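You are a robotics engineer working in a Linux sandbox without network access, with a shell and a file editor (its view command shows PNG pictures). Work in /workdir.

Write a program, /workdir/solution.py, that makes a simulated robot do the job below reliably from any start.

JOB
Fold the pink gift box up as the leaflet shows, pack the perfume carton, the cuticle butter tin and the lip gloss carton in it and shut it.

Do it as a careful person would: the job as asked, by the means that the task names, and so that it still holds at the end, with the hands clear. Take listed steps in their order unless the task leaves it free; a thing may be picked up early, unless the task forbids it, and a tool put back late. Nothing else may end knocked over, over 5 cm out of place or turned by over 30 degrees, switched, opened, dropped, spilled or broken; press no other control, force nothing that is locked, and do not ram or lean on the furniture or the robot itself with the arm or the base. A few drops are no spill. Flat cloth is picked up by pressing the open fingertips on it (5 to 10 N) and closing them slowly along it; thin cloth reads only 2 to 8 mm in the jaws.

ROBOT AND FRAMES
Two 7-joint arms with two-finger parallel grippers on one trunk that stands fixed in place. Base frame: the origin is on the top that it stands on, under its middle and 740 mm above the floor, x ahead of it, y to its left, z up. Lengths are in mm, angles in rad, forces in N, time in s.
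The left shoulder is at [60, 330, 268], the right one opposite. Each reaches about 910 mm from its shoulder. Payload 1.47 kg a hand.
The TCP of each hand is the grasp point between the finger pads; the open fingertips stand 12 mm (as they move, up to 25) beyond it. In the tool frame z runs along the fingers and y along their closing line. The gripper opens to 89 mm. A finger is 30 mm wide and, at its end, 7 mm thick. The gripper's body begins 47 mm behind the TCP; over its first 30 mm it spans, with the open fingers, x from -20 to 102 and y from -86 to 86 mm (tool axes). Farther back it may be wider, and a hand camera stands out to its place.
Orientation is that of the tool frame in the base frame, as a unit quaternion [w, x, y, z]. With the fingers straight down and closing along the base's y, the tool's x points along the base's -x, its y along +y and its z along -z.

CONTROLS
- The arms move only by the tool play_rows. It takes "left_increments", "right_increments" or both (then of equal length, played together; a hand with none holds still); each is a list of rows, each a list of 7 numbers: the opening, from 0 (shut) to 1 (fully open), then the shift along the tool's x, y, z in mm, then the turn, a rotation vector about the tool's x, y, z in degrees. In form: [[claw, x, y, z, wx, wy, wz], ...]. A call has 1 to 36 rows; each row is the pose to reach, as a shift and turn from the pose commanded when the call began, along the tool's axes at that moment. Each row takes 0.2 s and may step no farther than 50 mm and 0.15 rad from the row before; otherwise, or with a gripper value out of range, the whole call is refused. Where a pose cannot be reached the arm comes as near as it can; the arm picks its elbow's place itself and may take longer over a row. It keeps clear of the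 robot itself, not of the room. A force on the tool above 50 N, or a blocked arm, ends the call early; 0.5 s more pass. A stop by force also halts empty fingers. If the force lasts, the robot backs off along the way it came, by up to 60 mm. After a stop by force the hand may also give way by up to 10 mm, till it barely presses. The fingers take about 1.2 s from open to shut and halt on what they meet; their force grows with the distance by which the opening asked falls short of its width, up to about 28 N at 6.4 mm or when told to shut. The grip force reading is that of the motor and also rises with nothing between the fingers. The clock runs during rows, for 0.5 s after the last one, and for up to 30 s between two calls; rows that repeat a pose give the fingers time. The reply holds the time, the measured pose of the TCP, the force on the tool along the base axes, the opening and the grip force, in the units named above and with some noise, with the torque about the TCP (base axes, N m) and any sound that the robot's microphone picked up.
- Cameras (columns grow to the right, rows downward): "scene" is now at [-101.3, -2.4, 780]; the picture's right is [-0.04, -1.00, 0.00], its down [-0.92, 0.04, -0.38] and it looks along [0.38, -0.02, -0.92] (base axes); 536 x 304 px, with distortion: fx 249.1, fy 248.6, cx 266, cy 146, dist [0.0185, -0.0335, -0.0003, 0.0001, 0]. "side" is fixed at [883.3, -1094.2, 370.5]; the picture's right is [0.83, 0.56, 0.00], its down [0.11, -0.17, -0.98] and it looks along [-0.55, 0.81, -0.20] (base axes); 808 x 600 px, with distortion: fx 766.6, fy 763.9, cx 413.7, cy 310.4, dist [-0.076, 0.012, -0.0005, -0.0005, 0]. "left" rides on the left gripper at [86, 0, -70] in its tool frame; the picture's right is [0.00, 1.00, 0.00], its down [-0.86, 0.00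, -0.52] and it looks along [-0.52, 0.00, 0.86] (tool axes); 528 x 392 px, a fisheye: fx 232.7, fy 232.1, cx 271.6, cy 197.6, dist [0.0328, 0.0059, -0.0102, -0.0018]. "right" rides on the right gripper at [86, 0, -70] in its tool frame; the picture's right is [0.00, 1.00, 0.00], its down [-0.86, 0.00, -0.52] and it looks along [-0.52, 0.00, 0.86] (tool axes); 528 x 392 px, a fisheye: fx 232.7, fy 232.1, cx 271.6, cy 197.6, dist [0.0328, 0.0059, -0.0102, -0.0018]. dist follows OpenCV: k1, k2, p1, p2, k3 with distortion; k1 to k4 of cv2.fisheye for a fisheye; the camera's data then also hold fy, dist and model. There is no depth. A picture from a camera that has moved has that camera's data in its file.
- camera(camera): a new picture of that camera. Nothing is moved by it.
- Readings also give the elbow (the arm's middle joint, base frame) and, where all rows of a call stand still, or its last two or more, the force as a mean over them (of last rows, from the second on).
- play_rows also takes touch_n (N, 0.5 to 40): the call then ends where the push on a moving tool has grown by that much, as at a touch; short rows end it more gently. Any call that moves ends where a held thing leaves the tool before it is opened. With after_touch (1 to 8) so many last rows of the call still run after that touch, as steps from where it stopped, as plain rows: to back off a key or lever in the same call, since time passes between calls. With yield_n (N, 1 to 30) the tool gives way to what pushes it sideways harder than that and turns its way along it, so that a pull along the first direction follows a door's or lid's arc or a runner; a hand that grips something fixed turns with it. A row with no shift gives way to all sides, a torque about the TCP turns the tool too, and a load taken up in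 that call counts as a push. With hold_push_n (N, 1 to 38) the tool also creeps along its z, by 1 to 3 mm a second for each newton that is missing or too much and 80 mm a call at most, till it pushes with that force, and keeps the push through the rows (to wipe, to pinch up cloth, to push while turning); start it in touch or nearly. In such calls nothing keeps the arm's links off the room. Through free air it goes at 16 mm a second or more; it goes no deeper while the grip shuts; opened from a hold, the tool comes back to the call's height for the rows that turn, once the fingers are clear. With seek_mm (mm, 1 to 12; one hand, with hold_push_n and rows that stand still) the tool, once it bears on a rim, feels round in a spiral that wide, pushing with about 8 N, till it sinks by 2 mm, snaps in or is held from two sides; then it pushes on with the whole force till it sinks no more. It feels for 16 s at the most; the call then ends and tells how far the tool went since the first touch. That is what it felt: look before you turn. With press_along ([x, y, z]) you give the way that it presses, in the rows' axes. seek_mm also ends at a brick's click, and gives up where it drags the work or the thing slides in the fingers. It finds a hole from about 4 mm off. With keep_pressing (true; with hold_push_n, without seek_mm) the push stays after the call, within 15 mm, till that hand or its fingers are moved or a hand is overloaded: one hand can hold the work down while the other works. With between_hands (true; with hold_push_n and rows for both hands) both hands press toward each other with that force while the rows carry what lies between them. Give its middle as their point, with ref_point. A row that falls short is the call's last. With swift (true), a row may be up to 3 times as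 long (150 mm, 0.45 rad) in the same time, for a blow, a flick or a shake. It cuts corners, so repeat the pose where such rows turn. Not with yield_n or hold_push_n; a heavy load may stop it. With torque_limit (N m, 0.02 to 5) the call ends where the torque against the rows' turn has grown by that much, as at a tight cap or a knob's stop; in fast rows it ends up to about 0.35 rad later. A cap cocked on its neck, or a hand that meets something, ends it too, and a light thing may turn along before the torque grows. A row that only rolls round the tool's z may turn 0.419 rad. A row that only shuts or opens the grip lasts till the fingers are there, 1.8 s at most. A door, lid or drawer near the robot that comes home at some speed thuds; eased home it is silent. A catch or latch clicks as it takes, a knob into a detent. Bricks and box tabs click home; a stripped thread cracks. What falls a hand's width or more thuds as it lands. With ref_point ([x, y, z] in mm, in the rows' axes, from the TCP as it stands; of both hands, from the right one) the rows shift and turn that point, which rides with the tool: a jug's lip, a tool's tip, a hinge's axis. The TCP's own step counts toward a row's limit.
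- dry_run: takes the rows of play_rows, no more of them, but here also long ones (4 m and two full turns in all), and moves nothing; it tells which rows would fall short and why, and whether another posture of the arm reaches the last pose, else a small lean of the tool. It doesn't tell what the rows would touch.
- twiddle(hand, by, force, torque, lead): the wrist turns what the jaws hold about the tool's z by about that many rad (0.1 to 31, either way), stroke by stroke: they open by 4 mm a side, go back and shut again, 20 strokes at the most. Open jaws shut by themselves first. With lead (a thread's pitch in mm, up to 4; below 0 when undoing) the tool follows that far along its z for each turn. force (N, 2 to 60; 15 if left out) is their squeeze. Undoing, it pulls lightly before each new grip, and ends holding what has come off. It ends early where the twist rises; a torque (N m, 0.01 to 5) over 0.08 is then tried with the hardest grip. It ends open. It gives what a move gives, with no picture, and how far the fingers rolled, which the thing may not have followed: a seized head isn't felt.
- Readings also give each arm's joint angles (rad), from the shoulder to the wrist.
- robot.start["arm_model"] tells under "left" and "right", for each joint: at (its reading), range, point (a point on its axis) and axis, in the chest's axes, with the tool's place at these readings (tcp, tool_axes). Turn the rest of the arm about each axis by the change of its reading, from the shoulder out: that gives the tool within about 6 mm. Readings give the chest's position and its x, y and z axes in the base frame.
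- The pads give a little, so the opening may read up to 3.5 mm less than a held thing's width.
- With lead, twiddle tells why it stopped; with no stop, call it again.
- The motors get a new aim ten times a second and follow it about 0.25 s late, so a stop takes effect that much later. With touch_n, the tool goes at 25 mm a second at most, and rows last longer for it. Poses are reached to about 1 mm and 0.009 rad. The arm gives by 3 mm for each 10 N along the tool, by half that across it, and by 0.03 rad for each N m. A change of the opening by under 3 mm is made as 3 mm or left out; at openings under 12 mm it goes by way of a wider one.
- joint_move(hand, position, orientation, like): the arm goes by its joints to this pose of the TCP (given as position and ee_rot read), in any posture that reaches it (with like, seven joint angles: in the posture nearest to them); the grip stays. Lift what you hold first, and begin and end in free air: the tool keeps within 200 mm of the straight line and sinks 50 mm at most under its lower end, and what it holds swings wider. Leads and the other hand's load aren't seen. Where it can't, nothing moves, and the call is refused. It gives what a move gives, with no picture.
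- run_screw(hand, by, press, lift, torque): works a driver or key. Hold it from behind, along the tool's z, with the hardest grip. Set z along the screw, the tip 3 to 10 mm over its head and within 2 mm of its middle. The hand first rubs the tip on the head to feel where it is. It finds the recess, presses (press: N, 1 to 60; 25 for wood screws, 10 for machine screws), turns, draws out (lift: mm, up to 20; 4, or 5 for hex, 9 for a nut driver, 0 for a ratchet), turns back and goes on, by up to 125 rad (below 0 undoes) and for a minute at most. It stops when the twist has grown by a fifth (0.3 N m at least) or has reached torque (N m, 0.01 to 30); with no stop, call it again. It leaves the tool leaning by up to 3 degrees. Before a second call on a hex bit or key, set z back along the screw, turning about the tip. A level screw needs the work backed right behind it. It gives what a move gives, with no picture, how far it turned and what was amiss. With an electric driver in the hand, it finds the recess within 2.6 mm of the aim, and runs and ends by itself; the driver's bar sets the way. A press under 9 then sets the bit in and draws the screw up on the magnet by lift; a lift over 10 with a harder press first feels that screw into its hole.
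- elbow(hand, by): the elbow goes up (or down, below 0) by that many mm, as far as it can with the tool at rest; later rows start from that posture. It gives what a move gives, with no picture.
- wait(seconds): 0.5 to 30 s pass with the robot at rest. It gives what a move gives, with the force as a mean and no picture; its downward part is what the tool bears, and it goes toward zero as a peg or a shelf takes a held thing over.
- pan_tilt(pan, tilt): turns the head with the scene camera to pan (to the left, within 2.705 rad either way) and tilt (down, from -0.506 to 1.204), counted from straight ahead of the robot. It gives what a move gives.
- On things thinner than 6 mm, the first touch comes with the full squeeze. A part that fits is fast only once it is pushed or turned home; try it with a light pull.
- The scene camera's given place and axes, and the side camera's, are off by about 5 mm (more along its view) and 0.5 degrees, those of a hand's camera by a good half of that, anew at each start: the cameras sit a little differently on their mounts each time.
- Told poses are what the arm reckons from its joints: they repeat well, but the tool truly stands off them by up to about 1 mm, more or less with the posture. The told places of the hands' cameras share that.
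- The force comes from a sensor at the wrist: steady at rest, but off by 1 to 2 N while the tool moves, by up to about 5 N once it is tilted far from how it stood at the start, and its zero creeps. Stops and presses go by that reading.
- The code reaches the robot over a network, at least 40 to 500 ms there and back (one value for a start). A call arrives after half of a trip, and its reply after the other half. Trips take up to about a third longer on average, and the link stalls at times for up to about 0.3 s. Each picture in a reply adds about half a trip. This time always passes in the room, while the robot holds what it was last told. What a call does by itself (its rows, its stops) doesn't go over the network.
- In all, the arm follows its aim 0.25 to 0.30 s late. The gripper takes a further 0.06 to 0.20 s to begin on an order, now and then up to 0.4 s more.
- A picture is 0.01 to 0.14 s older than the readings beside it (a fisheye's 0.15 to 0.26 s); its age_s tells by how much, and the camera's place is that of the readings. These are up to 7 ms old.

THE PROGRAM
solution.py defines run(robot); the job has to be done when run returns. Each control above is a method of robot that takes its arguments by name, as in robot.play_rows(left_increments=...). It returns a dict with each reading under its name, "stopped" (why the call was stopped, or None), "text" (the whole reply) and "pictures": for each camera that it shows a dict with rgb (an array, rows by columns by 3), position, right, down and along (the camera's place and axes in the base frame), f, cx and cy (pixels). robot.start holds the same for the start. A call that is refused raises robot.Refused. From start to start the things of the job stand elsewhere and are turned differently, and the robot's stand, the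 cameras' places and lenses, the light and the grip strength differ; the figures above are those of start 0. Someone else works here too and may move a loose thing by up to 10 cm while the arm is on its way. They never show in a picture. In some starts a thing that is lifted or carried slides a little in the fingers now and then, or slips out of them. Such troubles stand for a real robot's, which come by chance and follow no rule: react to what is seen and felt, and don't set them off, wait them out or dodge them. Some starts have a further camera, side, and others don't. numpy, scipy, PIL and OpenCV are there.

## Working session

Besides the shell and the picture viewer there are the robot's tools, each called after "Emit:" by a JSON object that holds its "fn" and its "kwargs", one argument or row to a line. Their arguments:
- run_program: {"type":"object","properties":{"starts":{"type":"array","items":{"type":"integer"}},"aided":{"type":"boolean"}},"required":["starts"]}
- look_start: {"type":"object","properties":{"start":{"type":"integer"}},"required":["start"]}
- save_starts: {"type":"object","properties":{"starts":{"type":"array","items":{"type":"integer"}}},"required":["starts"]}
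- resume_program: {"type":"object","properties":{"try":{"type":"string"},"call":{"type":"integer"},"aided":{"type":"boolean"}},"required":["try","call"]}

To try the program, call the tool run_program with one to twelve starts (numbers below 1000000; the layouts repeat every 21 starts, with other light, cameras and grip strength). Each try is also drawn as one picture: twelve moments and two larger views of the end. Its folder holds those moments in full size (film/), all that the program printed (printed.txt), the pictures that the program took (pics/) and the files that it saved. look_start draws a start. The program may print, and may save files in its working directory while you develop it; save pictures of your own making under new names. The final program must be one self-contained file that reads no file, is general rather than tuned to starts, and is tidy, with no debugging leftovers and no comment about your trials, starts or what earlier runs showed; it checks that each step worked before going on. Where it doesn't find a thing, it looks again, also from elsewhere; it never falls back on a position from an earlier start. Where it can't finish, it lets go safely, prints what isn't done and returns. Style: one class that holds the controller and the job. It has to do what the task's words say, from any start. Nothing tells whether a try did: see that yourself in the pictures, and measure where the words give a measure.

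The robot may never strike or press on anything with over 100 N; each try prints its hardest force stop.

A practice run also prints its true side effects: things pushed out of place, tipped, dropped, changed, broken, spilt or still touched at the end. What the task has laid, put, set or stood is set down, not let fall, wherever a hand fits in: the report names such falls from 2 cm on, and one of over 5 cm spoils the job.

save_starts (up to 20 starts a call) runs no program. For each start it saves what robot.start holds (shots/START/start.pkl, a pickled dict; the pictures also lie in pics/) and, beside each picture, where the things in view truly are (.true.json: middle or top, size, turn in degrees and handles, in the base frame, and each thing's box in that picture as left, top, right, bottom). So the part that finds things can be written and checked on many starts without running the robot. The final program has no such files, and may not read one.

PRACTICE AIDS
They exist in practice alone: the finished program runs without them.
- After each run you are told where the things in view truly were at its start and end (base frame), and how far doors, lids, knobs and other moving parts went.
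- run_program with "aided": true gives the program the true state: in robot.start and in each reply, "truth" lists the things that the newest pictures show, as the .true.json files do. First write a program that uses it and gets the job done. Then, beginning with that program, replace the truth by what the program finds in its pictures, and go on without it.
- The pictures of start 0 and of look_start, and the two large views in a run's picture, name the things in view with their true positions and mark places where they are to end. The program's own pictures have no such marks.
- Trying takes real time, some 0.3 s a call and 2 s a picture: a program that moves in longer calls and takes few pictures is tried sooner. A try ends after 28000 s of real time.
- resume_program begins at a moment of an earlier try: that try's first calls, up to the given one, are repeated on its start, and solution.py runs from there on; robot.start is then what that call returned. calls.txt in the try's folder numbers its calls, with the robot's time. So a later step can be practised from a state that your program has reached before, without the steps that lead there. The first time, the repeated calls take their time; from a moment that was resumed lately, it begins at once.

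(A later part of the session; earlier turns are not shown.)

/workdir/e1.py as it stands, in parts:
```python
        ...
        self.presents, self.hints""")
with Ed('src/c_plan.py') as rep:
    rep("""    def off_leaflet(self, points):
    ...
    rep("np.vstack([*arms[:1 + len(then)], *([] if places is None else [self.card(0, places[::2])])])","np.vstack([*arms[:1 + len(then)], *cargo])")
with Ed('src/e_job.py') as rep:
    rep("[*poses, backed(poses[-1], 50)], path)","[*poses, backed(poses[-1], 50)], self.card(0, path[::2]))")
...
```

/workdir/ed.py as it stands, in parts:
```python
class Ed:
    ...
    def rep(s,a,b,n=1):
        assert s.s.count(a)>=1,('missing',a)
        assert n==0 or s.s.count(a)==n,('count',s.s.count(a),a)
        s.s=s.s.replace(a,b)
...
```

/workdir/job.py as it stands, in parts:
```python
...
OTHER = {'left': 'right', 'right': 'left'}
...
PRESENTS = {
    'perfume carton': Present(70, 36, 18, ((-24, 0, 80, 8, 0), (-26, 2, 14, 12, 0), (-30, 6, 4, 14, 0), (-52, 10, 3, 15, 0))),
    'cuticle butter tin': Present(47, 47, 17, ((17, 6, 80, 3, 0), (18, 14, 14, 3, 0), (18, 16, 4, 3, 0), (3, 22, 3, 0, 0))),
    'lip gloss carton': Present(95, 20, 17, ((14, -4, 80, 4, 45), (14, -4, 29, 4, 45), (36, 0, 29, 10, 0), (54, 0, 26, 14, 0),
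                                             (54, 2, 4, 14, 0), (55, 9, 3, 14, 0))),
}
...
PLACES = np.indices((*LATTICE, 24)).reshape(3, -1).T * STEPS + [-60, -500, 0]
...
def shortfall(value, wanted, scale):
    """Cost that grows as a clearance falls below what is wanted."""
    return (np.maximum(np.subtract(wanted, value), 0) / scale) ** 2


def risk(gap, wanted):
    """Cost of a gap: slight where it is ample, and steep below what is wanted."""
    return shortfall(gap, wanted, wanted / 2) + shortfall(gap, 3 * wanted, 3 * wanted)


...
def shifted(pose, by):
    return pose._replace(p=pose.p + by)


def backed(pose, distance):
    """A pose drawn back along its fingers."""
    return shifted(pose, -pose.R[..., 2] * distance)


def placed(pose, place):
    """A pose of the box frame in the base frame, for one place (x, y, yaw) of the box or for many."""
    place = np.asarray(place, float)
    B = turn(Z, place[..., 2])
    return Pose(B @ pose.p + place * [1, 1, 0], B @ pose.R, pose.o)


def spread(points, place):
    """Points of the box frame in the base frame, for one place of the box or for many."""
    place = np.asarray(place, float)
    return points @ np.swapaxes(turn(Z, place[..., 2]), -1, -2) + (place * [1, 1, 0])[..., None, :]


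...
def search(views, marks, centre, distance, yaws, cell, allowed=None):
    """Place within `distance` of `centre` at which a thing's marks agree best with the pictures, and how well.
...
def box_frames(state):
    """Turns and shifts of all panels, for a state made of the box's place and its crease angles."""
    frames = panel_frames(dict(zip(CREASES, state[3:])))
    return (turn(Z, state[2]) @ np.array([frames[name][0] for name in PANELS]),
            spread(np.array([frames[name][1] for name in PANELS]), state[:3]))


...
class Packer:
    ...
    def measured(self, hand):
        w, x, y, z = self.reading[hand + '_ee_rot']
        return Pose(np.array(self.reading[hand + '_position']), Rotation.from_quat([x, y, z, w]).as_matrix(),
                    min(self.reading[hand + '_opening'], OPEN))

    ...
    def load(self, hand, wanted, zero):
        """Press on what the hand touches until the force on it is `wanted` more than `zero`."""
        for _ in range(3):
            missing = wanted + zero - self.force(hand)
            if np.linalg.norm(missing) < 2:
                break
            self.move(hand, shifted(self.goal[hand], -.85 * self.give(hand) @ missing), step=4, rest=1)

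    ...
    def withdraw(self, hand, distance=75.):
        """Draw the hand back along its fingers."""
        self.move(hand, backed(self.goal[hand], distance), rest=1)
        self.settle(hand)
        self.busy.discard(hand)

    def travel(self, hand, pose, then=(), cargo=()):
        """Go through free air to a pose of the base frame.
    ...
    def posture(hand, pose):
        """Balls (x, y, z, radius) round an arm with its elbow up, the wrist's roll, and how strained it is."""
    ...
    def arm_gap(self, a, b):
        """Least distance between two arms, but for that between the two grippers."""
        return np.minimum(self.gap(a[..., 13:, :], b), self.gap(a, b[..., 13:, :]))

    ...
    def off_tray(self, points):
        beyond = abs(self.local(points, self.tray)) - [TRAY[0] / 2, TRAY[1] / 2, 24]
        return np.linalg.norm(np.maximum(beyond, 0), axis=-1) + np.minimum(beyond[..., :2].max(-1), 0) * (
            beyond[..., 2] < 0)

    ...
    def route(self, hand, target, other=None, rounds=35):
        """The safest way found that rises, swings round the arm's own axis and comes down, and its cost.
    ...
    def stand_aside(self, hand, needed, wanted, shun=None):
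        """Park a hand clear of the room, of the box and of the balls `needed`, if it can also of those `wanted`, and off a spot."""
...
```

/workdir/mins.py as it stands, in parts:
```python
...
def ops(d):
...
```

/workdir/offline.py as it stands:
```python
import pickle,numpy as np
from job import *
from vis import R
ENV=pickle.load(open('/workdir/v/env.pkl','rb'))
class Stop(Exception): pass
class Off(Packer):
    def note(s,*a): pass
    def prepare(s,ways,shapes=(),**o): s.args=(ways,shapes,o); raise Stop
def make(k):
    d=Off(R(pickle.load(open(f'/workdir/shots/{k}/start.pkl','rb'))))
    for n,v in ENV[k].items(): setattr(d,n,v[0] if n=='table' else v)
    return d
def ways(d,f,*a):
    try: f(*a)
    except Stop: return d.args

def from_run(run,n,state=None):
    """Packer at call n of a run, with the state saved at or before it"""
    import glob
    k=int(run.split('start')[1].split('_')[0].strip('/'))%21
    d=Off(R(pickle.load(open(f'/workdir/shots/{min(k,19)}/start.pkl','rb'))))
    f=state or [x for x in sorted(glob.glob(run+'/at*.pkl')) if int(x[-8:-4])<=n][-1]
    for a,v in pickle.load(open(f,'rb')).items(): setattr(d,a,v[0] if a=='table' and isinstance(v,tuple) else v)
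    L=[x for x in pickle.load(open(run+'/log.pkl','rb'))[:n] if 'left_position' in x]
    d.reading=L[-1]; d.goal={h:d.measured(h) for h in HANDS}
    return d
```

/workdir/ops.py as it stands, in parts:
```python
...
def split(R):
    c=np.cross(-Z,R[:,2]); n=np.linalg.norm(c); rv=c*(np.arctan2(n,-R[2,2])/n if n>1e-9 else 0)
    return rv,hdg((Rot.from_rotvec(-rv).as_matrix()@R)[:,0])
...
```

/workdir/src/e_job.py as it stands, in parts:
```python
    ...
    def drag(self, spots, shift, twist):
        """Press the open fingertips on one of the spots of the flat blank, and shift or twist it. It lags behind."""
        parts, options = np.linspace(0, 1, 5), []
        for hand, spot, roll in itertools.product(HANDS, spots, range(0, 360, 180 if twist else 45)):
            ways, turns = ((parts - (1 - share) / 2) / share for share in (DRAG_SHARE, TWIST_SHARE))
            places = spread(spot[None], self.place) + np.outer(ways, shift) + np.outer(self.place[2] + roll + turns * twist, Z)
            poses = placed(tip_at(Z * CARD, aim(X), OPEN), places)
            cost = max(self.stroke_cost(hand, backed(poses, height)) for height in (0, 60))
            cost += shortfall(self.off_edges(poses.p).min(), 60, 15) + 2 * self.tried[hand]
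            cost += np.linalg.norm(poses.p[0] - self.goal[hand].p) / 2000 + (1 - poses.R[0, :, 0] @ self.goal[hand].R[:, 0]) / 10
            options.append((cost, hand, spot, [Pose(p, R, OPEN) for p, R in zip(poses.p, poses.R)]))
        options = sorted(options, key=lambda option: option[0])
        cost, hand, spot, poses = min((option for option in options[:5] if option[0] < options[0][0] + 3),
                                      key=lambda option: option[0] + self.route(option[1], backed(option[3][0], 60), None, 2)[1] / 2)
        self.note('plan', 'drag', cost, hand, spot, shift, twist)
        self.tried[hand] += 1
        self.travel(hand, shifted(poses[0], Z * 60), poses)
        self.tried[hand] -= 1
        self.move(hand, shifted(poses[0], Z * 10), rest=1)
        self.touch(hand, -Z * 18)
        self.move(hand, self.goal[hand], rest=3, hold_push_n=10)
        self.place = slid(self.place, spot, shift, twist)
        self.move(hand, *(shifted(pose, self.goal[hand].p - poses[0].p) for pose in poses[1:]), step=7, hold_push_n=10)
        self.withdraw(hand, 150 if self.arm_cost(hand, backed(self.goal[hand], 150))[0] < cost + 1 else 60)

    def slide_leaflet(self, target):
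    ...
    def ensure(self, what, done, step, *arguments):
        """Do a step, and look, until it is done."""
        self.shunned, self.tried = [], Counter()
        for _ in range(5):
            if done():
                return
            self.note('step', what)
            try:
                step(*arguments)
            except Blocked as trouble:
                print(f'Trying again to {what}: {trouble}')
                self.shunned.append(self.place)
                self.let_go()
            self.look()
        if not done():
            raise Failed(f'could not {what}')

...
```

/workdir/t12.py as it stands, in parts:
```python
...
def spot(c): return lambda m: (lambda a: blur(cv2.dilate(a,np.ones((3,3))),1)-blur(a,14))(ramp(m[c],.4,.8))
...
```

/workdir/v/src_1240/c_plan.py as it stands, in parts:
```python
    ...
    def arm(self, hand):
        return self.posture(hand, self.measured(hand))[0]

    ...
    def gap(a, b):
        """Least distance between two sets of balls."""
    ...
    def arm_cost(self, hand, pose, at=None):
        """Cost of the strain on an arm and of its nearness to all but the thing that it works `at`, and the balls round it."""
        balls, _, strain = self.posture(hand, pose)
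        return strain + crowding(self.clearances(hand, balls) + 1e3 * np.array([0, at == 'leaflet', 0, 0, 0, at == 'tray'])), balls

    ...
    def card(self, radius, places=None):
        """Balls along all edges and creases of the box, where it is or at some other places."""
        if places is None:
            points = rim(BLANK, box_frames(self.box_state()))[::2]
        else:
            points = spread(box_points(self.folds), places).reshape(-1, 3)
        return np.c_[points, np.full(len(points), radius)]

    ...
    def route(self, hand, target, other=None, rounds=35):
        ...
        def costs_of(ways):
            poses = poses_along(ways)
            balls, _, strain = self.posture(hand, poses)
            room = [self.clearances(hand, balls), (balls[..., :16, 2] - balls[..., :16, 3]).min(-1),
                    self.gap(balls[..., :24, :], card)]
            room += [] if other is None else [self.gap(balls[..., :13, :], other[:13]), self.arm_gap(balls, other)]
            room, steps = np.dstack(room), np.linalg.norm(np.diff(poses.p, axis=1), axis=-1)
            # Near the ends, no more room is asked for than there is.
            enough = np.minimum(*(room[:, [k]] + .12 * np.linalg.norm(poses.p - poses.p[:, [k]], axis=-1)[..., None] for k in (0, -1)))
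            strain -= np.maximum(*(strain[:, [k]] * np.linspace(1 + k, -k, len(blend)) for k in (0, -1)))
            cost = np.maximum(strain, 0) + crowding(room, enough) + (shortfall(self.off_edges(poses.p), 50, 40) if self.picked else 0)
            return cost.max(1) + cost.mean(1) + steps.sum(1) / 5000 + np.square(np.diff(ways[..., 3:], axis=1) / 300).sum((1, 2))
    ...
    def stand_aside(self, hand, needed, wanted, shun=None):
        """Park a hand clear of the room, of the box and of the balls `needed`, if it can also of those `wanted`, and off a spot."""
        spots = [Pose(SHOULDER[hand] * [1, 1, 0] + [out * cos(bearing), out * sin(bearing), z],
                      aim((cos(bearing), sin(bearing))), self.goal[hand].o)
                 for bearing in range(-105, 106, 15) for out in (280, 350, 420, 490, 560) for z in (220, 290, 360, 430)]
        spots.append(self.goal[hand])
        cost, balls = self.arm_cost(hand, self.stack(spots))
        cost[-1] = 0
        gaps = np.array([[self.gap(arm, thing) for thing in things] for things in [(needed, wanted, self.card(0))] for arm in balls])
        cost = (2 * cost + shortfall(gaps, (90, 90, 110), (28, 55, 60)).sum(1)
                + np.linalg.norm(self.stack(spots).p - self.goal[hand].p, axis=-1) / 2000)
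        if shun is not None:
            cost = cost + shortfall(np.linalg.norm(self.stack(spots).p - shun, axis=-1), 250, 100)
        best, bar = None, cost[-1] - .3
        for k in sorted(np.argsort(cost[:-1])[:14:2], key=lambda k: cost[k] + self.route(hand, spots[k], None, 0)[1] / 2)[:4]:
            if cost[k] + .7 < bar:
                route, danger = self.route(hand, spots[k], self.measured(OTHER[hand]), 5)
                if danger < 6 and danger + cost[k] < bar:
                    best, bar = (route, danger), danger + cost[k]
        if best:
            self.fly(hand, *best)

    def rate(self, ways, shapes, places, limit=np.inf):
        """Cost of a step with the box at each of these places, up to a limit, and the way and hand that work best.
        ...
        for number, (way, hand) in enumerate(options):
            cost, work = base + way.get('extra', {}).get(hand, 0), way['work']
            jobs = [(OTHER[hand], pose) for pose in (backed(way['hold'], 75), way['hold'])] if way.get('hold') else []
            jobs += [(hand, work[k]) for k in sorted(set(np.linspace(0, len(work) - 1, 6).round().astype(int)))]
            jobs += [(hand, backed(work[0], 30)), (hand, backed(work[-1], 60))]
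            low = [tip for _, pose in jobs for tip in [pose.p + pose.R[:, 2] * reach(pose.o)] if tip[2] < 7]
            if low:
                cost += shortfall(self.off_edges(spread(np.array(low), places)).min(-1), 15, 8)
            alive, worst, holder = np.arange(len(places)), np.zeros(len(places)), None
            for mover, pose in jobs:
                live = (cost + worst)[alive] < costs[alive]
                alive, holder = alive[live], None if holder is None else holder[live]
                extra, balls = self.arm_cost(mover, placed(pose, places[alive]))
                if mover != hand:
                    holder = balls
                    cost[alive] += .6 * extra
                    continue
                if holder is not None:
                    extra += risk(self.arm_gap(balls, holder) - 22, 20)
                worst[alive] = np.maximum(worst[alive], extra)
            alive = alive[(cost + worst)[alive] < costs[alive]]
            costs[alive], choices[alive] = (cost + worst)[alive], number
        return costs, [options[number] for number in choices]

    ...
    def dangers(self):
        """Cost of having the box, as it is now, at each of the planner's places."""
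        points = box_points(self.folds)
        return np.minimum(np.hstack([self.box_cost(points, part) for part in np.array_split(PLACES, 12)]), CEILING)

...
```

Emit:
{"fn": "resume_program", "kwargs": {
  "try": "088_start217",
  "call": 162,
  "aided": true
}}

```text
start 217: the program ran to its end; ended at 399 s after 2 calls; force stops 0; side effects: none; picture: runs/092_start217/film.png
truly, at the start (base frame, mm): pink gift box middle [42.0, -169.0, 2.0], turned -84.0 degrees; perfume carton middle [57.0, -566.0, 13.0], turned -173.0 degrees; pink gift box inside top [46.0, -169.0, 3.0], turned -84.0 degrees; cuticle butter tin middle [48.0, -487.0, 13.0], turned -173.0 degrees; lip gloss carton middle [65.0, -636.0, 13.0], turned -173.0 degrees; present tray middle [56.0, -556.0, 5.0], turned -173.0 degrees; pink gift box tuck flap middle [290.0, -142.0, 2.0], turned to -0.0 degrees (shut 90.0, open 0.0); gift box leaflet middle [442.0, -303.0, 133.0], turned -93.0 degrees; pink gift box left lid wing middle [200.0, -46.0, 2.0], turned to 0.0 degrees (shut 90.0, open 0.0); pink gift box lid middle [211.0, -151.0, 2.0], turned to -0.0 degrees (shut 90.0, open 0.0); pink gift box left back ear middle [114.0, -47.0, 2.0], turned to 0.0 degrees (shut 90.0, open 0.0); pink gift box right lid wing middle [222.0, -255.0, 2.0], turned to 0.0 degrees (shut 90.0, open 0.0); pink gift box back wall middle [127.0, -160.0, 2.0], turned to -0.0 degrees (shut 90.0, open 0.0); pink gift box right inner wall middle [63.0, -362.0, 2.0], turned to 0.0 degrees (shut 90.0, open 0.0)
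truly, at the end (base frame, mm): pink gift box middle [392.0, -45.0, 2.0], turned 110.0 degrees; perfume carton middle [57.0, -566.0, 13.0], turned -173.0 degrees; pink gift box inside top [388.0, -47.0, 3.0], turned 110.0 degrees; cuticle butter tin middle [48.0, -487.0, 13.0], turned -173.0 degrees; lip gloss carton middle [65.0, -636.0, 13.0], turned -173.0 degrees; pink gift box front wall middle [472.0, -16.0, 2.0], turned to 0.0 degrees (shut 90.0, open 0.0); pink gift box back wall middle [311.0, -75.0, 2.0], turned to 0.0 degrees (shut 90.0, open 0.0); pink gift box right outer wall middle [349.0, 72.0, 2.0], turned to -0.0 degrees (shut 90.0, open 0.0); pink gift box right front ear middle [432.0, 91.0, 2.0], turned to 0.1 degrees (shut 90.0, open 0.0); pink gift box right back ear middle [274.0, 33.0, 2.0], turned to 0.0 degrees (shut 90.0, open 0.0); pink gift box left front ear middle [510.0, -123.0, 2.0], turned to 0.1 degrees (shut 90.0, open 0.0); pink gift box right wall top middle [337.0, 105.0, 2.0], turned to 0.3 degrees (shut 90.0, open 0.0); pink gift box left outer wall middle [434.0, -163.0, 2.0], turned to -0.0 degrees (shut 90.0, open 0.0); pink gift box left back ear middle [352.0, -181.0, 2.0], turned to 0.0 degrees (shut 90.0, open 0.0)
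truly, parts that move: pink gift box tuck flap turns from 90 (shut) to 0 (open) degrees: -0 at the start, -0 to 0.4 on the way, 0.4 at the end; pink gift box left lid wing turns from 90 (shut) to 0 (open) degrees: 0 at the start, 0 to 0.1 on the way, 0.1 at the end; pink gift box lid turns from 90 (shut) to 0 (open) degrees: -0 at the start, -0 to -0 on the way, 0 at the end; pink gift box left back ear turns from 90 (shut) to 0 (open) degrees: 0 at the start, 0 to 0 on the way, 0 at the end; pink gift box right lid wing turns from 90 (shut) to 0 (open) degrees: 0 at the start, 0 to 0 on the way, 0 at the end; pink gift box back wall turns from 90 (shut) to 0 (open) degrees: -0 at the start, -0 to -0 on the way, 0 at the end; pink gift box right inner wall turns from 90 (shut) to 0 (open) degrees: 0 at the start, 0 to 0 on the way, 0 at the end; pink gift box left outer wall turns from 90 (shut) to 0 (open) degrees: -0 at the start, -0 to -0 on the way, -0 at the end
t: 398.6
left_position: [393.1, -24.7, 417.7]
left_ee_rot: [-0.019, 0.912, -0.41, -0.01]
left_wrist_force: [-19.0, -8.5, -15.5]
left_moment: [1.29, -0.49, -1.14]
left_opening: 88.7
left_gripper_force: 0.0
left_joint angles: [0.887, 0.12, -0.063, 1.34, -0.019, 1.716, -0.023]
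left_elbow: [118.0, 265.1, 553.0]
right_position: [488.3, -84.4, 437.6]
right_ee_rot: [-0.005, 0.969, 0.248, -0.011]
right_wrist_force: [18.6, 8.9, 15.0]
right_moment: [-0.24, 1.51, -0.79]
right_opening: 88.7
right_gripper_force: 0.6
right_joint angles: [0.541, 0.162, -0.033, 1.23, 0.023, 1.768, 0.01]
right_elbow: [146.0, -280.3, 548.8]
left joints allow a turn about the tool's z of: [2.967, -2.967]
chest position: [-0.1, -0.0, 267.8]
chest axes: [[1.0, 0.0, 0.0], [0.0, 1.0, 0.0], [0.0, 0.0, 1.0]]
head pan, tilt: [-1.007, 1.0]
```

```bash
cd /workdir; export OMP_NUM_THREADS=1; cat > t23.py <<'E'
from why import *
np.set_printoptions(precision=0,suppress=True,linewidth=200)
d=make(7); d.leaflet=np.array([350.,-549,270]); d.place=np.array([392.,-45,110]); d.locked=set()
for r in ('092','091'):
    d.reading=pickle.load(open(f'runs/{r}_start217/r.pkl','rb')); d.goal={h:d.measured(h) for h in HANDS}
    a,b=d.arm('left'),d.arm('right'); D=np.linalg.norm(a[:,None,:3]-b[None,:,:3],axis=-1)-a[:,None,3]-b[None,:,3]
    print(r,'gap',D.min(),np.unravel_index(D.argmin(),D.shape),'grippers',D[:13,:13].min(),'arms',d.arm_gap(a,b))
def show(h,t,rounds):
    way,c=d.route(h,t,d.measured(OTHER[h]),rounds); o=d.arm(OTHER[h])
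    print(h,t.p,'cost %.1f'%c,[(int(d.gap(b[:13],o[:13])),int(d.arm_gap(b,o))) for P in way for b in [d.posture(h,P)[0]]]); print([P.p.round().tolist() for P in way])
d.fly=lambda h,route,c: (print('fly',c),show(h,route[-1],5))
d.stand_aside('left',*[d.arm('right')]*2,shun=d.measured('right').p)
d.stand_aside('left',*[d.arm('right')]*2)
E
python t23.py; ls runs/092_start217/pics
```

```text
092 gap -46.23494837850965 (np.int64(15), np.int64(18)) grippers -18.75558407344436 arms -46.2224006652832
091 gap 68.65042995430397 (np.int64(18), np.int64(21)) grippers 111.37021974719576 arms 68.65361022949219
199_scene.json
199_scene.png
200_side.json
200_side.png
```

```bash
cd /workdir; export OMP_NUM_THREADS=1; cat > t24.py <<'E'
from why import *
import glob
d=make(7)
for f in sorted(glob.glob('runs/08[67]*/log.pkl')+glob.glob('runs/090*/log.pkl')):
    L=pickle.load(open(f,'rb')); out=[]
    for i,r in enumerate(L):
        if 'left_position' not in r: continue
        d.reading=r; a,b=d.arm('left'),d.arm('right')
        hi=min(r['left_position'][2],r['right_position'][2])>90; one=max(r['left_position'][2],r['right_position'][2])>110
        out.append((i+1,d.gap(a[:13],b[:13]),d.arm_gap(a,b),hi,one))
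    o=np.array(out); g=lambda m,c:'%d@%d'%(o[m,c].min(),o[m,0][o[m,c].argmin()])
    print(f[5:17],*[f'{n} grip {g(m,1)} arm {g(m,2)} |' for n,m in(('all',o[:,0]>0),('one up',o[:,4]>0),('both up',o[:,3]>0))])
E
python t24.py
```

```text
086_start100 all grip 3@140 arm 3@451 | one up grip 47@920 arm 13@460 | both up grip 64@460 arm 13@460 |
086_start103 all grip 4@142 arm 38@678 | one up grip 50@712 arm 38@678 | both up grip 61@682 arm 38@273 |
086_start66/ all grip 35@156 arm 4@424 | one up grip 49@794 arm 17@434 | both up grip 65@572 arm 17@434 |
086_start67/ all grip 5@133 arm 25@260 | one up grip 50@655 arm 25@260 | both up grip 60@626 arm 48@818 |
086_start69/ all grip 30@180 arm 32@146 | one up grip 50@699 arm 43@632 | both up grip 67@381 arm 70@629 |
086_start70/ all grip 34@102 arm -21@112 | one up grip 34@102 arm -21@112 | both up grip 34@102 arm -21@112 |
086_start72/ all grip 88@66 arm 95@30 | one up grip 88@66 arm 95@30 | both up grip 88@66 arm 95@30 |
086_start74/ all grip -11@124 arm -6@123 | one up grip -11@124 arm -6@123 | both up grip -11@124 arm -6@123 |
086_start81/ all grip 3@149 arm -32@801 | one up grip 43@882 arm -32@801 | both up grip 52@961 arm -32@801 |
086_start86/ all grip 80@113 arm -20@44 | one up grip 80@113 arm -20@44 | both up grip 80@113 arm -20@44 |
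087_start110 all grip 40@126 arm 36@86 | one up grip 48@679 arm 52@67 | both up grip 68@534 arm 52@67 |
087_start115 all grip 24@170 arm 35@170 | one up grip 50@736 arm 49@542 | both up grip 68@593 arm 49@542 |
087_start116 all grip 38@155 arm 5@421 | one up grip 49@804 arm 16@433 | both up grip 65@433 arm 16@433 |
087_start118 all grip 39@139 arm 27@54 | one up grip 50@663 arm 27@54 | both up grip 69@51 arm 41@198 |
087_start120 all grip 39@112 arm 33@539 | one up grip 40@240 arm 33@539 | both up grip 40@240 arm 33@539 |
087_start121 all grip 37@176 arm 0@430 | one up grip 49@785 arm 11@441 | both up grip 63@441 arm 11@441 |
087_start122 all grip 38@149 arm 28@805 | one up grip 42@542 arm 29@82 | both up grip 42@542 arm 29@82 |
087_start123 all grip 2@154 arm -4@827 | one up grip 50@815 arm -4@827 | both up grip 56@51 arm -4@827 |
087_start125 all grip 34@31 arm 29@934 | one up grip 34@31 arm 39@629 | both up grip 34@31 arm 39@629 |
087_start66/ all grip 37@195 arm 0@481 | one up grip 37@523 arm 16@493 | both up grip 37@523 arm 16@493 |
087_start72/ all grip 37@152 arm 48@183 | one up grip 66@491 arm 48@183 | both up grip 66@491 arm 69@451 |
087_start86/ all grip 37@229 arm 60@619 | one up grip 42@889 arm 60@263 | both up grip 42@889 arm 64@435 |
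090_start216 all grip 44@153 arm 46@153 | one up grip 85@31 arm 58@106 | both up grip 85@31 arm 58@106 |
090_start217 all grip 4@161 arm 7@111 | one up grip 59@264 arm 7@111 | both up grip 59@264 arm 7@111 |
090_start223 all grip 43@115 arm 30@55 | one up grip 67@52 arm 30@55 | both up grip 67@52 arm 52@52 |
090_start228 all grip 36@194 arm 10@110 | one up grip 57@50 arm 10@110 | both up grip 57@50 arm 10@110 |
```

```bash
cd /workdir; export OMP_NUM_THREADS=1; cat > t25.py <<'E'
from why import *
d=make(7)
for run,n in (('086_start70',112),('086_start81',801),('086_start86',44),('086_start74',123),('087_start123',827),('090_start217',111),('087_start121',430)):
    L=pickle.load(open(f'runs/{run}/log.pkl','rb')); print(run,n)
    for i in range(n-3,n+2):
        r=L[i]
        if 'left_position' not in r: continue
        d.reading=r; a,b=d.arm('left'),d.arm('right')
        print('  ',i+1,[np.round(r[h+'_position']).astype(int).tolist() for h in HANDS],int(d.gap(a[:13],b[:13])),int(d.arm_gap(a,b)))
E
python t25.py
```

```text
086_start70 112
   110 [[406, -17, 430], [262, -104, 15]] 247 135
   111 [[406, -17, 430], [370, 5, 15]] 226 74
   112 [[406, -17, 430], [372, 5, 162]] 82 -21
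   113 [[406, -17, 430], [194, 42, 251]] 103 73
   114 [[406, -17, 430], [194, 43, 251]] 103 72
086_start81 801
   799 [[360, -123, 198], [461, -29, 178]] 67 -31
   800 [[360, -123, 198], [461, -29, 178]] 67 -31
   801 [[360, -123, 198], [488, -14, 246]] 98 -32
   803 [[360, -123, 198], [484, -85, 430]] 124 102
086_start86 44
   42 [[348, -259, 136], [340, -330, 430]] 105 -19
   43 [[348, -259, 135], [340, -330, 430]] 105 -18
   44 [[348, -259, 135], [345, -329, 430]] 105 -20
   45 [[348, -259, 135], [303, -471, 430]] 163 110
   46 [[348, -259, 135], [303, -470, 430]] 162 110
086_start74 123
   121 [[215, -44, 156], [385, 5, 354]] 87 84
   123 [[432, 90, 125], [385, 5, 354]] 50 -6
   124 [[413, 91, 198], [385, 5, 354]] -11 0
   125 [[601, 186, 361], [385, 5, 354]] 128 100
087_start123 827
   825 [[249, -150, 221], [462, -28, 177]] 191 8
   826 [[249, -150, 221], [489, -13, 246]] 225 1
   827 [[234, -150, 249], [489, -13, 245]] 237 -4
   829 [[234, -150, 249], [423, -119, 430]] 175 60
090_start217 111
   109 [[545, 50, 430], [464, -22, 15]] 229 107
   110 [[545, 50, 430], [466, -22, 8]] 235 113
   111 [[545, 50, 430], [463, -23, 153]] 94 7
   112 [[545, 50, 430], [350, -18, 217]] 123 105
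   113 [[545, 50, 430], [350, -18, 217]] 123 105
087_start121 430
   428 [[418, 36, 154], [173, -39, 30]] 174 167
   429 [[403, 38, 108], [173, -38, 30]] 130 152
   430 [[335, 16, 67], [173, -38, 30]] 51 0
   431 [[344, 18, 39], [173, -38, 30]] 65 2
   432 [[345, 18, 39], [173, -38, 30]] 66 2
```

```bash
cd /workdir; export OMP_NUM_THREADS=1; cat mins.py; timeout 280 python mins.py > v/mins_before.txt 2>&1; cat v/mins_before.txt
```

```text
import sys
from why import *
def ops(d):
    yield 'F',{'front':84},d.fold_front,()
    yield 'T',{'tuck':24},d.lift_tuck,()
    yield 'B',{'back':80},d.fold_back,()
    for s,(w,e) in itertools.product((1,-1),((-1,'front ear'),(1,'back ear'))): yield e[0]+'+-'[s<0],{(e,s):82},d.fold_ear,(s,w)
    for s in (-1,1):
        yield 'L',{('inner',s):26},d.lift_side,(s,)
        yield 'R',{},d.roll_side,(s,)
        d.lock(s)
        if s<0: yield 'tip',{'lid':-13},d.tip_lid_back,()
    yield 'CT',{'tuck':88},d.crease_tuck,()
    for s in (1,-1): yield 'W',{('wing',s):89},d.fold_wing,(s,)
    yield 'S',{'lid':76},d.shut_lid,()
if __name__=='__main__':
  for k in sys.argv[1:]:
    d=make(int(k)); out=[]
    for name,res,f,a in ops(d):
        W,S,_=ways(d,f,*a); free=d.dangers()<6; c,ch=d.rate(W,S,PLACES[free],12); j=c.argmin()
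        out.append(f'{name}:{c[j]:.1f}{ch[j][1][0]}{PLACES[free][j].astype(int).tolist()}n{(c<3).sum()}'.replace(' ','')); d.folds.update(res)
    print(k,*out,flush=True)
```

```bash
cd /workdir; export OMP_NUM_THREADS=1; cat > mins2.py <<'E'
from mins import *
for k in (0,8,13,6,9,2,7):
    d=make(k); out=[]; d.locked=set()
    if k in(2,7): d.leaflet=np.array([350.,-549,270]) if k==7 else np.array([395.,-502,270])
    for name,res,f,a in ops(d):
        W,S,_=ways(d,f,*a); free=d.dangers()<6; c,ch=d.rate(W,S,PLACES[free],12); j=c.argmin()
        out.append(f'{name}:{c[j]:.1f}/{(c<3).sum()}'); d.folds.update(res)
    print(k,*out,flush=True)
E
time python mins2.py | tee v/mins_before.txt
python - <<'E'
from ed import Ed
with Ed('src/c_plan.py') as rep:
    rep("""            # Near the ends, no more room is asked for than there is.
            enough = np.minimum(*(room[:, [k]] + .12 * np.linalg.norm(poses.p - poses.p[:, [k]], axis=-1)[..., None] for k in (0, -1)))
""","""            # Near the ends, no more room is asked for than there is. But no way may end in the other arm.
            there = room[:, [0, -1]]
            there[:, 1, 8:] = np.maximum(there[:, 1, 8:], 10)
            enough = np.minimum(*(there[:, [k]] + .12 * np.linalg.norm(poses.p - poses.p[:, [k]], axis=-1)[..., None] for k in (0, -1)))
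""")
    rep('''"""Park a hand clear of the room, of the box and of the balls `needed`, if it can also of those `wanted`, and off a spot."""''',
        '''"""Park a hand clear of everything, also of the balls `needed`, if it can of those `wanted`, and off a spot."""''')
    rep("""        gaps = np.array([[self.gap(arm, thing) for thing in things] for things in [(needed, wanted, self.card(0))] for arm in balls])
        cost = (2 * cost + shortfall(gaps, (90, 90, 110), (28, 55, 60)).sum(1)
""","""        things = (needed, wanted, self.card(0), self.arm(OTHER[hand]))
        gaps = np.array([[self.gap(arm, thing) for thing in things] for arm in balls])
        cost = (2 * cost + shortfall(gaps, (90, 90, 110, 60), (28, 55, 60, 12)).sum(1)
""")
    rep("""            alive, worst, holder = np.arange(len(places)), np.zeros(len(places)), None
            for mover, pose in jobs:
                live = (cost + worst)[alive] < costs[alive]
                alive, holder = alive[live], None if holder is None else holder[live]
                extra, balls = self.arm_cost(mover, placed(pose, places[alive]))
                if mover != hand:
                    holder = balls
                    cost[alive] += .6 * extra
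                    continue
                if holder is not None:
                    extra += risk(self.arm_gap(balls, holder) - 22, 20)
""","""            alive, worst, holder = np.arange(len(places)), np.zeros(len(places)), []
            for k, (mover, pose) in enumerate(jobs):
                live = (cost + worst)[alive] < costs[alive]
                alive, holder = alive[live], [balls[live] for balls in holder]
                extra, balls = self.arm_cost(mover, placed(pose, places[alive]))
                if mover != hand:
                    holder.append(balls)
                    cost[alive] += .6 * extra
                    continue
                if holder:
                    extra += risk(self.arm_gap(balls, holder[1]) - 22, 20)
                if holder and k >= len(jobs) - 2:  # Before and after the work, the holding hand is drawn back too.
                    extra += shortfall(self.arm_gap(balls, holder[0]), 30, 12)
""")
with Ed('src/e_job.py') as rep:
    rep("""        self.travel(hand, shifted(poses[0], Z * 60), poses)
""","""        self.travel(hand, shifted(poses[0], Z * 60), [*poses, backed(poses[-1], 60)])
""")
    rep("""        self.withdraw(hand, 150 if self.arm_cost(hand, backed(self.goal[hand], 150))[0] < cost + 1 else 60)
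""","""        strain, balls = self.arm_cost(hand, backed(self.goal[hand], 150))
        self.withdraw(hand, 150 if strain < cost + 1 and self.gap(balls, self.arm(OTHER[hand])) > 50 else 60)
""")
    rep("        for _ in range(5):\n            if done():","        for _ in range(7):\n            if done():")
    rep("print(f'Trying again to {what}: {trouble}')","""print(f'{self.reading["t"]:.0f} s: trying again to {what}: {trouble}')""")
E
python build.py; time python mins2.py
```

```text
0 F:0.4/64 T:0.1/306 B:0.0/222 f+:0.0/262 b+:0.0/274 f-:0.0/341 b-:0.0/333 L:0.0/104 R:0.0/83 tip:0.0/211 L:0.0/164 R:0.1/75 CT:0.0/694 W:0.1/117 W:0.0/274 S:0.2/169
8 F:0.5/34 T:0.1/128 B:0.0/156 f+:0.3/92 b+:0.2/92 f-:0.0/90 b-:0.2/94 L:0.8/5 R:0.4/25 tip:0.1/112 L:3.0/0 R:0.0/73 CT:0.0/238 W:0.2/86 W:0.3/61 S:0.5/73
13 F:0.5/30 T:0.1/141 B:0.0/115 f+:0.0/101 b+:0.0/93 f-:0.3/149 b-:0.2/140 L:0.6/18 R:0.1/45 tip:0.0/106 L:0.0/50 R:0.5/29 CT:0.0/395 W:0.4/38 W:0.2/140 S:0.4/89
6 F:1.2/12 T:0.5/53 B:0.6/15 f+:0.3/107 b+:0.1/43 f-:0.2/164 b-:0.3/103 L:0.3/47 R:0.4/106 tip:0.3/443 L:0.1/43 R:0.4/20 CT:0.1/1037 W:0.7/62 W:0.3/185 S:0.5/226
9 F:1.2/45 T:0.3/184 B:0.3/178 f+:0.1/289 b+:0.1/138 f-:0.1/451 b-:0.1/308 L:0.0/235 R:0.2/208 tip:0.3/610 L:0.1/277 R:0.3/123 CT:0.1/1442 W:0.2/280 W:0.1/253 S:0.3/321
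2 F:0.0/1361 T:0.1/2349 B:0.1/251 f+:0.0/1713 b+:0.0/680 f-:0.0/1700 b-:0.0/709 L:0.0/1426 R:0.3/103 tip:0.0/2728 L:0.0/1697 R:0.3/106 CT:0.0/4958 W:0.2/264 W:0.1/418 S:0.0/2222
7 F:0.2/577 T:0.1/1214 B:0.4/75 f+:0.0/893 b+:0.0/356 f-:0.0/860 b-:0.1/337 L:0.0/695 R:1.4/27 tip:0.0/1620 L:0.0/811 R:1.0/18 CT:0.0/3281 W:0.6/67 W:0.4/132 S:0.1/1031
0 F:0.4/64 T:0.1/306 B:0.0/222 f+:0.0/257 b+:0.0/271 f-:0.0/333 b-:0.0/327 L:0.0/104 R:0.0/83 tip:0.0/210 L:0.0/163 R:0.1/75 CT:0.0/694 W:0.1/113 W:0.0/270 S:0.2/169
8 F:0.5/34 T:0.1/128 B:0.0/156 f+:0.3/91 b+:0.2/88 f-:0.0/90 b-:0.2/91 L:0.8/5 R:0.4/25 tip:0.1/112 L:3.0/0 R:0.0/73 CT:0.0/238 W:0.2/85 W:0.3/58 S:0.5/73
13 F:0.5/30 T:0.1/141 B:0.0/114 f+:0.0/101 b+:0.0/93 f-:0.3/148 b-:0.2/136 L:0.6/18 R:0.1/45 tip:0.0/106 L:0.0/50 R:0.5/29 CT:0.0/395 W:0.4/37 W:0.2/138 S:0.4/89
6 F:1.2/12 T:0.5/53 B:0.6/15 f+:0.3/107 b+:0.1/43 f-:0.2/164 b-:0.3/103 L:0.3/47 R:0.4/106 tip:0.3/443 L:0.1/43 R:0.4/20 CT:0.1/1030 W:0.7/62 W:0.3/182 S:0.5/226
9 F:1.2/45 T:0.3/184 B:0.3/178 f+:0.1/275 b+:0.1/138 f-:0.1/445 b-:0.1/308 L:0.0/235 R:0.2/208 tip:0.3/610 L:0.1/277 R:0.3/123 CT:0.1/1433 W:0.2/279 W:0.1/250 S:0.3/321
2 F:0.0/1361 T:0.1/2349 B:0.1/251 f+:0.0/1534 b+:0.0/660 f-:0.0/1561 b-:0.0/693 L:0.0/1312 R:0.3/103 tip:0.0/2710 L:0.0/1596 R:0.3/106 CT:0.0/4946 W:0.2/262 W:0.1/416 S:0.0/2222
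7 F:0.2/577 T:0.1/1214 B:0.4/73 f+:0.0/768 b+:0.0/343 f-:0.0/736 b-:0.1/330 L:0.0/610 R:1.4/27 tip:0.0/1611 L:0.0/729 R:1.0/18 CT:0.0/3248 W:0.6/65 W:0.4/131 S:0.1/1030
real	4m42.654s
user	4m36.656s
sys	0m1.914s

real	4m47.805s
user	4m42.077s
sys	0m1.580s
```

```bash
cd /workdir; python - <<'E'
import pickle
L=pickle.load(open('runs/090_start216/log.pkl','rb')); print([k for k in L[20]][:6], L[20]['t'])
E
cat runs/08[3-8]*/full.txt runs/088*/printed.txt 2>/dev/null | grep -o "rying again to.*" | sed 's/stopped in row.*/stop/' | sort | uniq -c | sort -rn | cut -c1-150; grep -h -i "slid\b\|slip\|moved" runs/08[3-7]*/full.txt | cut -c1-160 | grep -v "^#[0-9]* \[[0-9/]*\] slid" | head
```

```text
['stopped', 'text', 't', 'left_position', 'left_ee_rot', 'left_wrist_force'] 55.8
      5 rying again to fold the front wall up: the left arm cannot make room
      5 rying again to fold a wing of the lid: the box is not where it was
      4 rying again to fold the front wall up: there is no free way for the left hand
      4 rying again to fold the front wall up: the left hand fell short
      4 rying again to fold a wing of the lid: the left hand fell short
      4 rying again to bring the lid down: the box is not where it was
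      3 rying again to fold the front wall up: stop
      3 rying again to fold the back wall up: there is no free way for the right hand
      3 rying again to bring the lid down: stop
      3 rying again to bring the lid down: something is in the way of the right hand
      3 rying again to bring the lid down: something is in the way of the left hand
      3 rying again to bend the tuck flap: there is no free way for the right hand
      2 rying again to turn a front ear in: there is no free way for the right hand
      2 rying again to pack the lip gloss carton: the lip gloss carton does not go into the box
      2 rying again to fold the back wall up: stop
      1 rying again to turn a front ear in: the left hand fell short
      1 rying again to turn a front ear in: the left arm cannot make room
      1 rying again to roll a side wall in: the box is not where it was
      1 rying again to put the leaflet back: the fingers did not come down over the leaflet
      1 rying again to pack the perfume carton: the box is not where it was
      1 rying again to move the leaflet aside: the leaflet is not between the fingers
      1 rying again to fold the tuck flap: there is no free way for the left hand
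      1 rying again to bend a side flap: the left arm cannot make room
      1 rying again to bend a side flap: stop
```

```bash
cd /workdir; export OMP_NUM_THREADS=1; python - <<'E'
import pickle,glob,numpy as np,re
from job import *
for run in sorted(glob.glob('runs/08[3-7]*')):
    fs=sorted(glob.glob(run+'/at*.pkl'))
    if len(fs)<3: continue
    first={}; out=[]
    for f in fs:
        try: S=pickle.load(open(f,'rb'))
        except Exception: continue
        for n in (*PRESENTS,'present tray'):
            t=S['true'].get(n)
            if not t: continue
            c=np.array(t['centre'])
            if n in first and np.linalg.norm(c-first[n])>8 and np.linalg.norm(c-first[n])<130 and (n=='present tray' or abs(c[2]-13)<.6) and len(S.get('locked',()))<2: out.append((f[-8:-4],n[:4],(c-first[n]).tolist())); first[n]=c
            first.setdefault(n,c)
    big=[l.strip()[:90] for l in open(run+'/full.txt') for m in [re.search(r'confirm .* err u([-+.\d]+) v([-+.\d]+)',l)] if m and np.hypot(float(m[1]),float(m[2]))>12]
    if out or big: print(run[5:],out,big)
E
```

```text
083_start69 [('0244', 'perf', [6.0, 22.0, 0.0]), ('0244', 'cuti', [13.0, 15.0, 0.0]), ('0244', 'lip ', [-2.0, 27.0, 0.0]), ('0244', 'pres', [7.0, 22.0, 0.0]), ('0349', 'lip ', [0.0, 9.0, 0.0])] []
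086_start66 [] ['#828 [2958/196]*  confirm right 0.25 88 err u+0.2 v-24.0 y-4.4 lid=61-23 tuck=89-5 fe-=90-', '#836 [2980/201]*  confirm right 0.22 81 err u-0.4 v-23.3 y-5.1 lid=58-15 tuck=92-7 fe-=90-', '#848 [3009/203]*  confirm right 0.25 75 err u-0.1 v-23.0 y-5.1 lid=51-8 tuck=96-11 fe-=90-', '#859 [3049/210]*  confirm left 0.26 15 err u+0.3 v-25.6 y-5.3 lid=61-20 tuck=89-4 fe-=90-6']
086_start67 [] ['#760 [2866/175]*  confirm right 0.17 73 err u-35.3 v+10.8 y-5.6 back=91+3 lid=75-38 fe-=90', '#769 [2888/179]*  confirm right 0.25 91 err u-0.3 v-25.1 y-3.6 lid=64-25 tuck=87-3 fe-=90-', '#775 [2905/183]*  confirm right 0.21 80 err u-0.7 v-25.5 y-5.3 lid=60-18 tuck=90-7 fe-=90-', '#788 [2938/185]*  confirm right 0.24 92 err u-0.6 v-23.8 y-4.2 lid=58-18 tuck=92-8 fe-=90-', '#803 [2983/187]*  confirm left 0.00 29 err u-10.2 v-11.3 y-9.7 lid=35+8 tuck=109-24 fe-=90', '#816 [3022/194]*  confirm left 0.17 36 err u+32.6 v-7.1 y+8.8 back=90-4 lid=29+9 tuck=103-']
086_start69 [('0190', 'perf', [6.0, 23.0, 0.0]), ('0190', 'cuti', [14.0, 15.0, 0.0]), ('0190', 'lip ', [-1.0, 29.0, 0.0]), ('0190', 'pres', [8.0, 23.0, 0.0])] []
087_start115 [('0141', 'perf', [-10.0, 11.0, 0.0]), ('0141', 'cuti', [-8.0, 3.0, 0.0]), ('0141', 'lip ', [-11.0, 18.0, 0.0]), ('0141', 'pres', [-9.0, 10.0, 0.0])] []
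087_start72 [('0125', 'perf', [-4.0, 9.0, 0.0]), ('0125', 'cuti', [-6.0, 13.0, 0.0]), ('0125', 'pres', [-5.0, 9.0, 0.0])] []
```

```bash
cd /workdir; export OMP_NUM_THREADS=1; python - <<'E'
from why import *
import glob,json,re
np.set_printoptions(precision=0,suppress=True,linewidth=200)
for run,k,upto in(('086_start69',6,190),('087_start115',10,141),('087_start72',9,125)):
    d=make(k); d.locked=set(); pts=rim(BLANK,box_frames(np.zeros(3+len(CREASES)))); print(run,'true tray',d.tray, 'believed',pickle.load(open(sorted(glob.glob(f'runs/{run}/at*.pkl'))[0],'rb'))['tray'])
    for l in open(f'runs/{run}/full.txt'):
        n=int(l.split()[0][1:])
        if n>upto: break
        m=re.search(r'look \d+ [\d.]+ \[([^\]]*)\]',l)
        if m: p=np.array(m[1].split(),float); print('  ',n,p,'gap',int(d.off_tray(spread(pts,p)).min()),end='')
        elif ' drag ' in l: print('  ',l.split(' drag ')[1].strip()[:80])
    print()
E
```

```text
086_start69 true tray [434.  50. 232.] believed [436.  51.  52.]
   35 [ 144. -140.   71.] gap 46   0.3 right [114. -42.   0.] [0. 0. 0.] 30
   47 [ 187. -175.   91.] gap 40   0.5 left [0. 0. 0.] [-35.  35.   0.] 0
   59 [ 148. -150.   92.] gap 57   0.8 left [114. -42.   0.] [0. 0. 0.] 30
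   69 [ 185. -154.  113.] gap 55   1.2 left [114. -42.   0.] [0. 0. 0.] 22
   80 [ 213. -150.  128.] gap 48   0.7 left [114. -42.   0.] [0. 0. 0.] 8
   90 [ 226. -145.  136.] gap 41   116 [ 221. -150.  138.] gap 49   130 [260. -80. 105.] gap -33   156 [263. -80. 104.] gap -36   167 [ 160. -139. -120.] gap 12   190 [ 159. -137. -121.] gap 11
087_start115 true tray [381.  81. 198.] believed [382.  83.  19.]
   39 [ 117. -132.   82.] gap 43   3.6 left [114. -42.   0.] [0. 0. 0.] 45
   49 [ 143. -145.   98.] gap 44   4.6 left [114. -42.   0.] [0. 0. 0.] 45
   58 [ 167. -147.  112.] gap 42   0.5 left [0. 0. 0.] [ 0. 55.  0.] 0
   69 [169. -95. 111.] gap 20   0.5 left [0. 0. 0.] [-5. 25.  0.] 0
   78 [165. -73. 111.] gap 16   0.3 left [-114.  -42.    0.] [0. 0. 0.] 37
   90 [ 128. -110.  134.] gap 61   0.3 left [-114.  -42.    0.] [0. 0. 0.] 15
   101 [ 120. -127.  143.] gap 70   0.3 left [-114.  -42.    0.] [0. 0. 0.] 8
   108 [ 113. -142.  150.] gap 77   1.7 left [0. 0. 0.] [100.   0.   0.] 0
   119 [ 217. -151.  149.] gap 33   141 [ 215. -156.  151.] gap 38
087_start72 true tray [496. 154.  25.] believed [499. 155.  24.]
   56 [ 184. -114.   56.] gap 60   0.6 right [114.  42.   0.] [0. 0. 0.] 30
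   70 [ 235. -123.   79.] gap 64   0.3 right [0. 0. 0.] [-25.  35.   0.] 0
   81 [217. -85.  81.] gap 70   3.1 right [114.  42.   0.] [0. 0. 0.] 45
   90 [266. -65. 105.] gap 49   0.5 right [114.  42.   0.] [0. 0. 0.] 15
   102 [292. -46. 120.] gap 34   125 [290. -49. 120.] gap 37
```

```bash
cd /workdir; ls; ls src; wc src/*; grep -n "off_tray" -n src/*.py
```

```text
__pycache__
aid.py
allv.py
build.py
cam.py
clash.py
dev.py
dry.py
e1.py
ed.py
final.py
fitk.py
jl.py
job.py
kin.py
lay.py
lg.sh
meets.py
mins.py
mins2.py
mkenv.py
mkset.py
mont.py
offline.py
ops.py
pics
pv.py
reenv.py
runs
shots
sights.py
sightstat.py
sim.py
sm.py
solution.py
src
ss.py
start0
t.py
t10.py
t11.py
t12.py
t13.py
t14.py
t15.py
t16.py
t17.py
t18.py
t19.py
t2.py
t20.py
t21.py
t22.py
t23.py
t24.py
t25.py
t3.py
t4.py
t5.py
t6.py
t7.py
t8.py
t9.py
t9b.py
tab.py
topv.py
trace.py
tt.py
unused.py
v
views.py
vis.py
why.py
a_base.py
a_bb_vision.py
a_c_class.py
b_move.py
c_plan.py
d_see.py
e_job.py
   235   1564   9959 src/a_base.py
   204   1519  10580 src/a_bb_vision.py
    27    290   1880 src/a_c_class.py
   154    839   7806 src/b_move.py
   338   2765  22368 src/c_plan.py
   333   2483  21354 src/d_see.py
   712   4810  41080 src/e_job.py
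  2003  14270 115027 total
src/c_plan.py:84:    def off_tray(self, points):
src/c_plan.py:97:                         (self.off_tray(centres[..., :16, :]) - radii[..., :16]).min(-1)], -1)
src/c_plan.py:109:                + shortfall(self.off_walls(world).min(-1), 15, 10) + shortfall(self.off_tray(world).min(-1), 22, 10)
```

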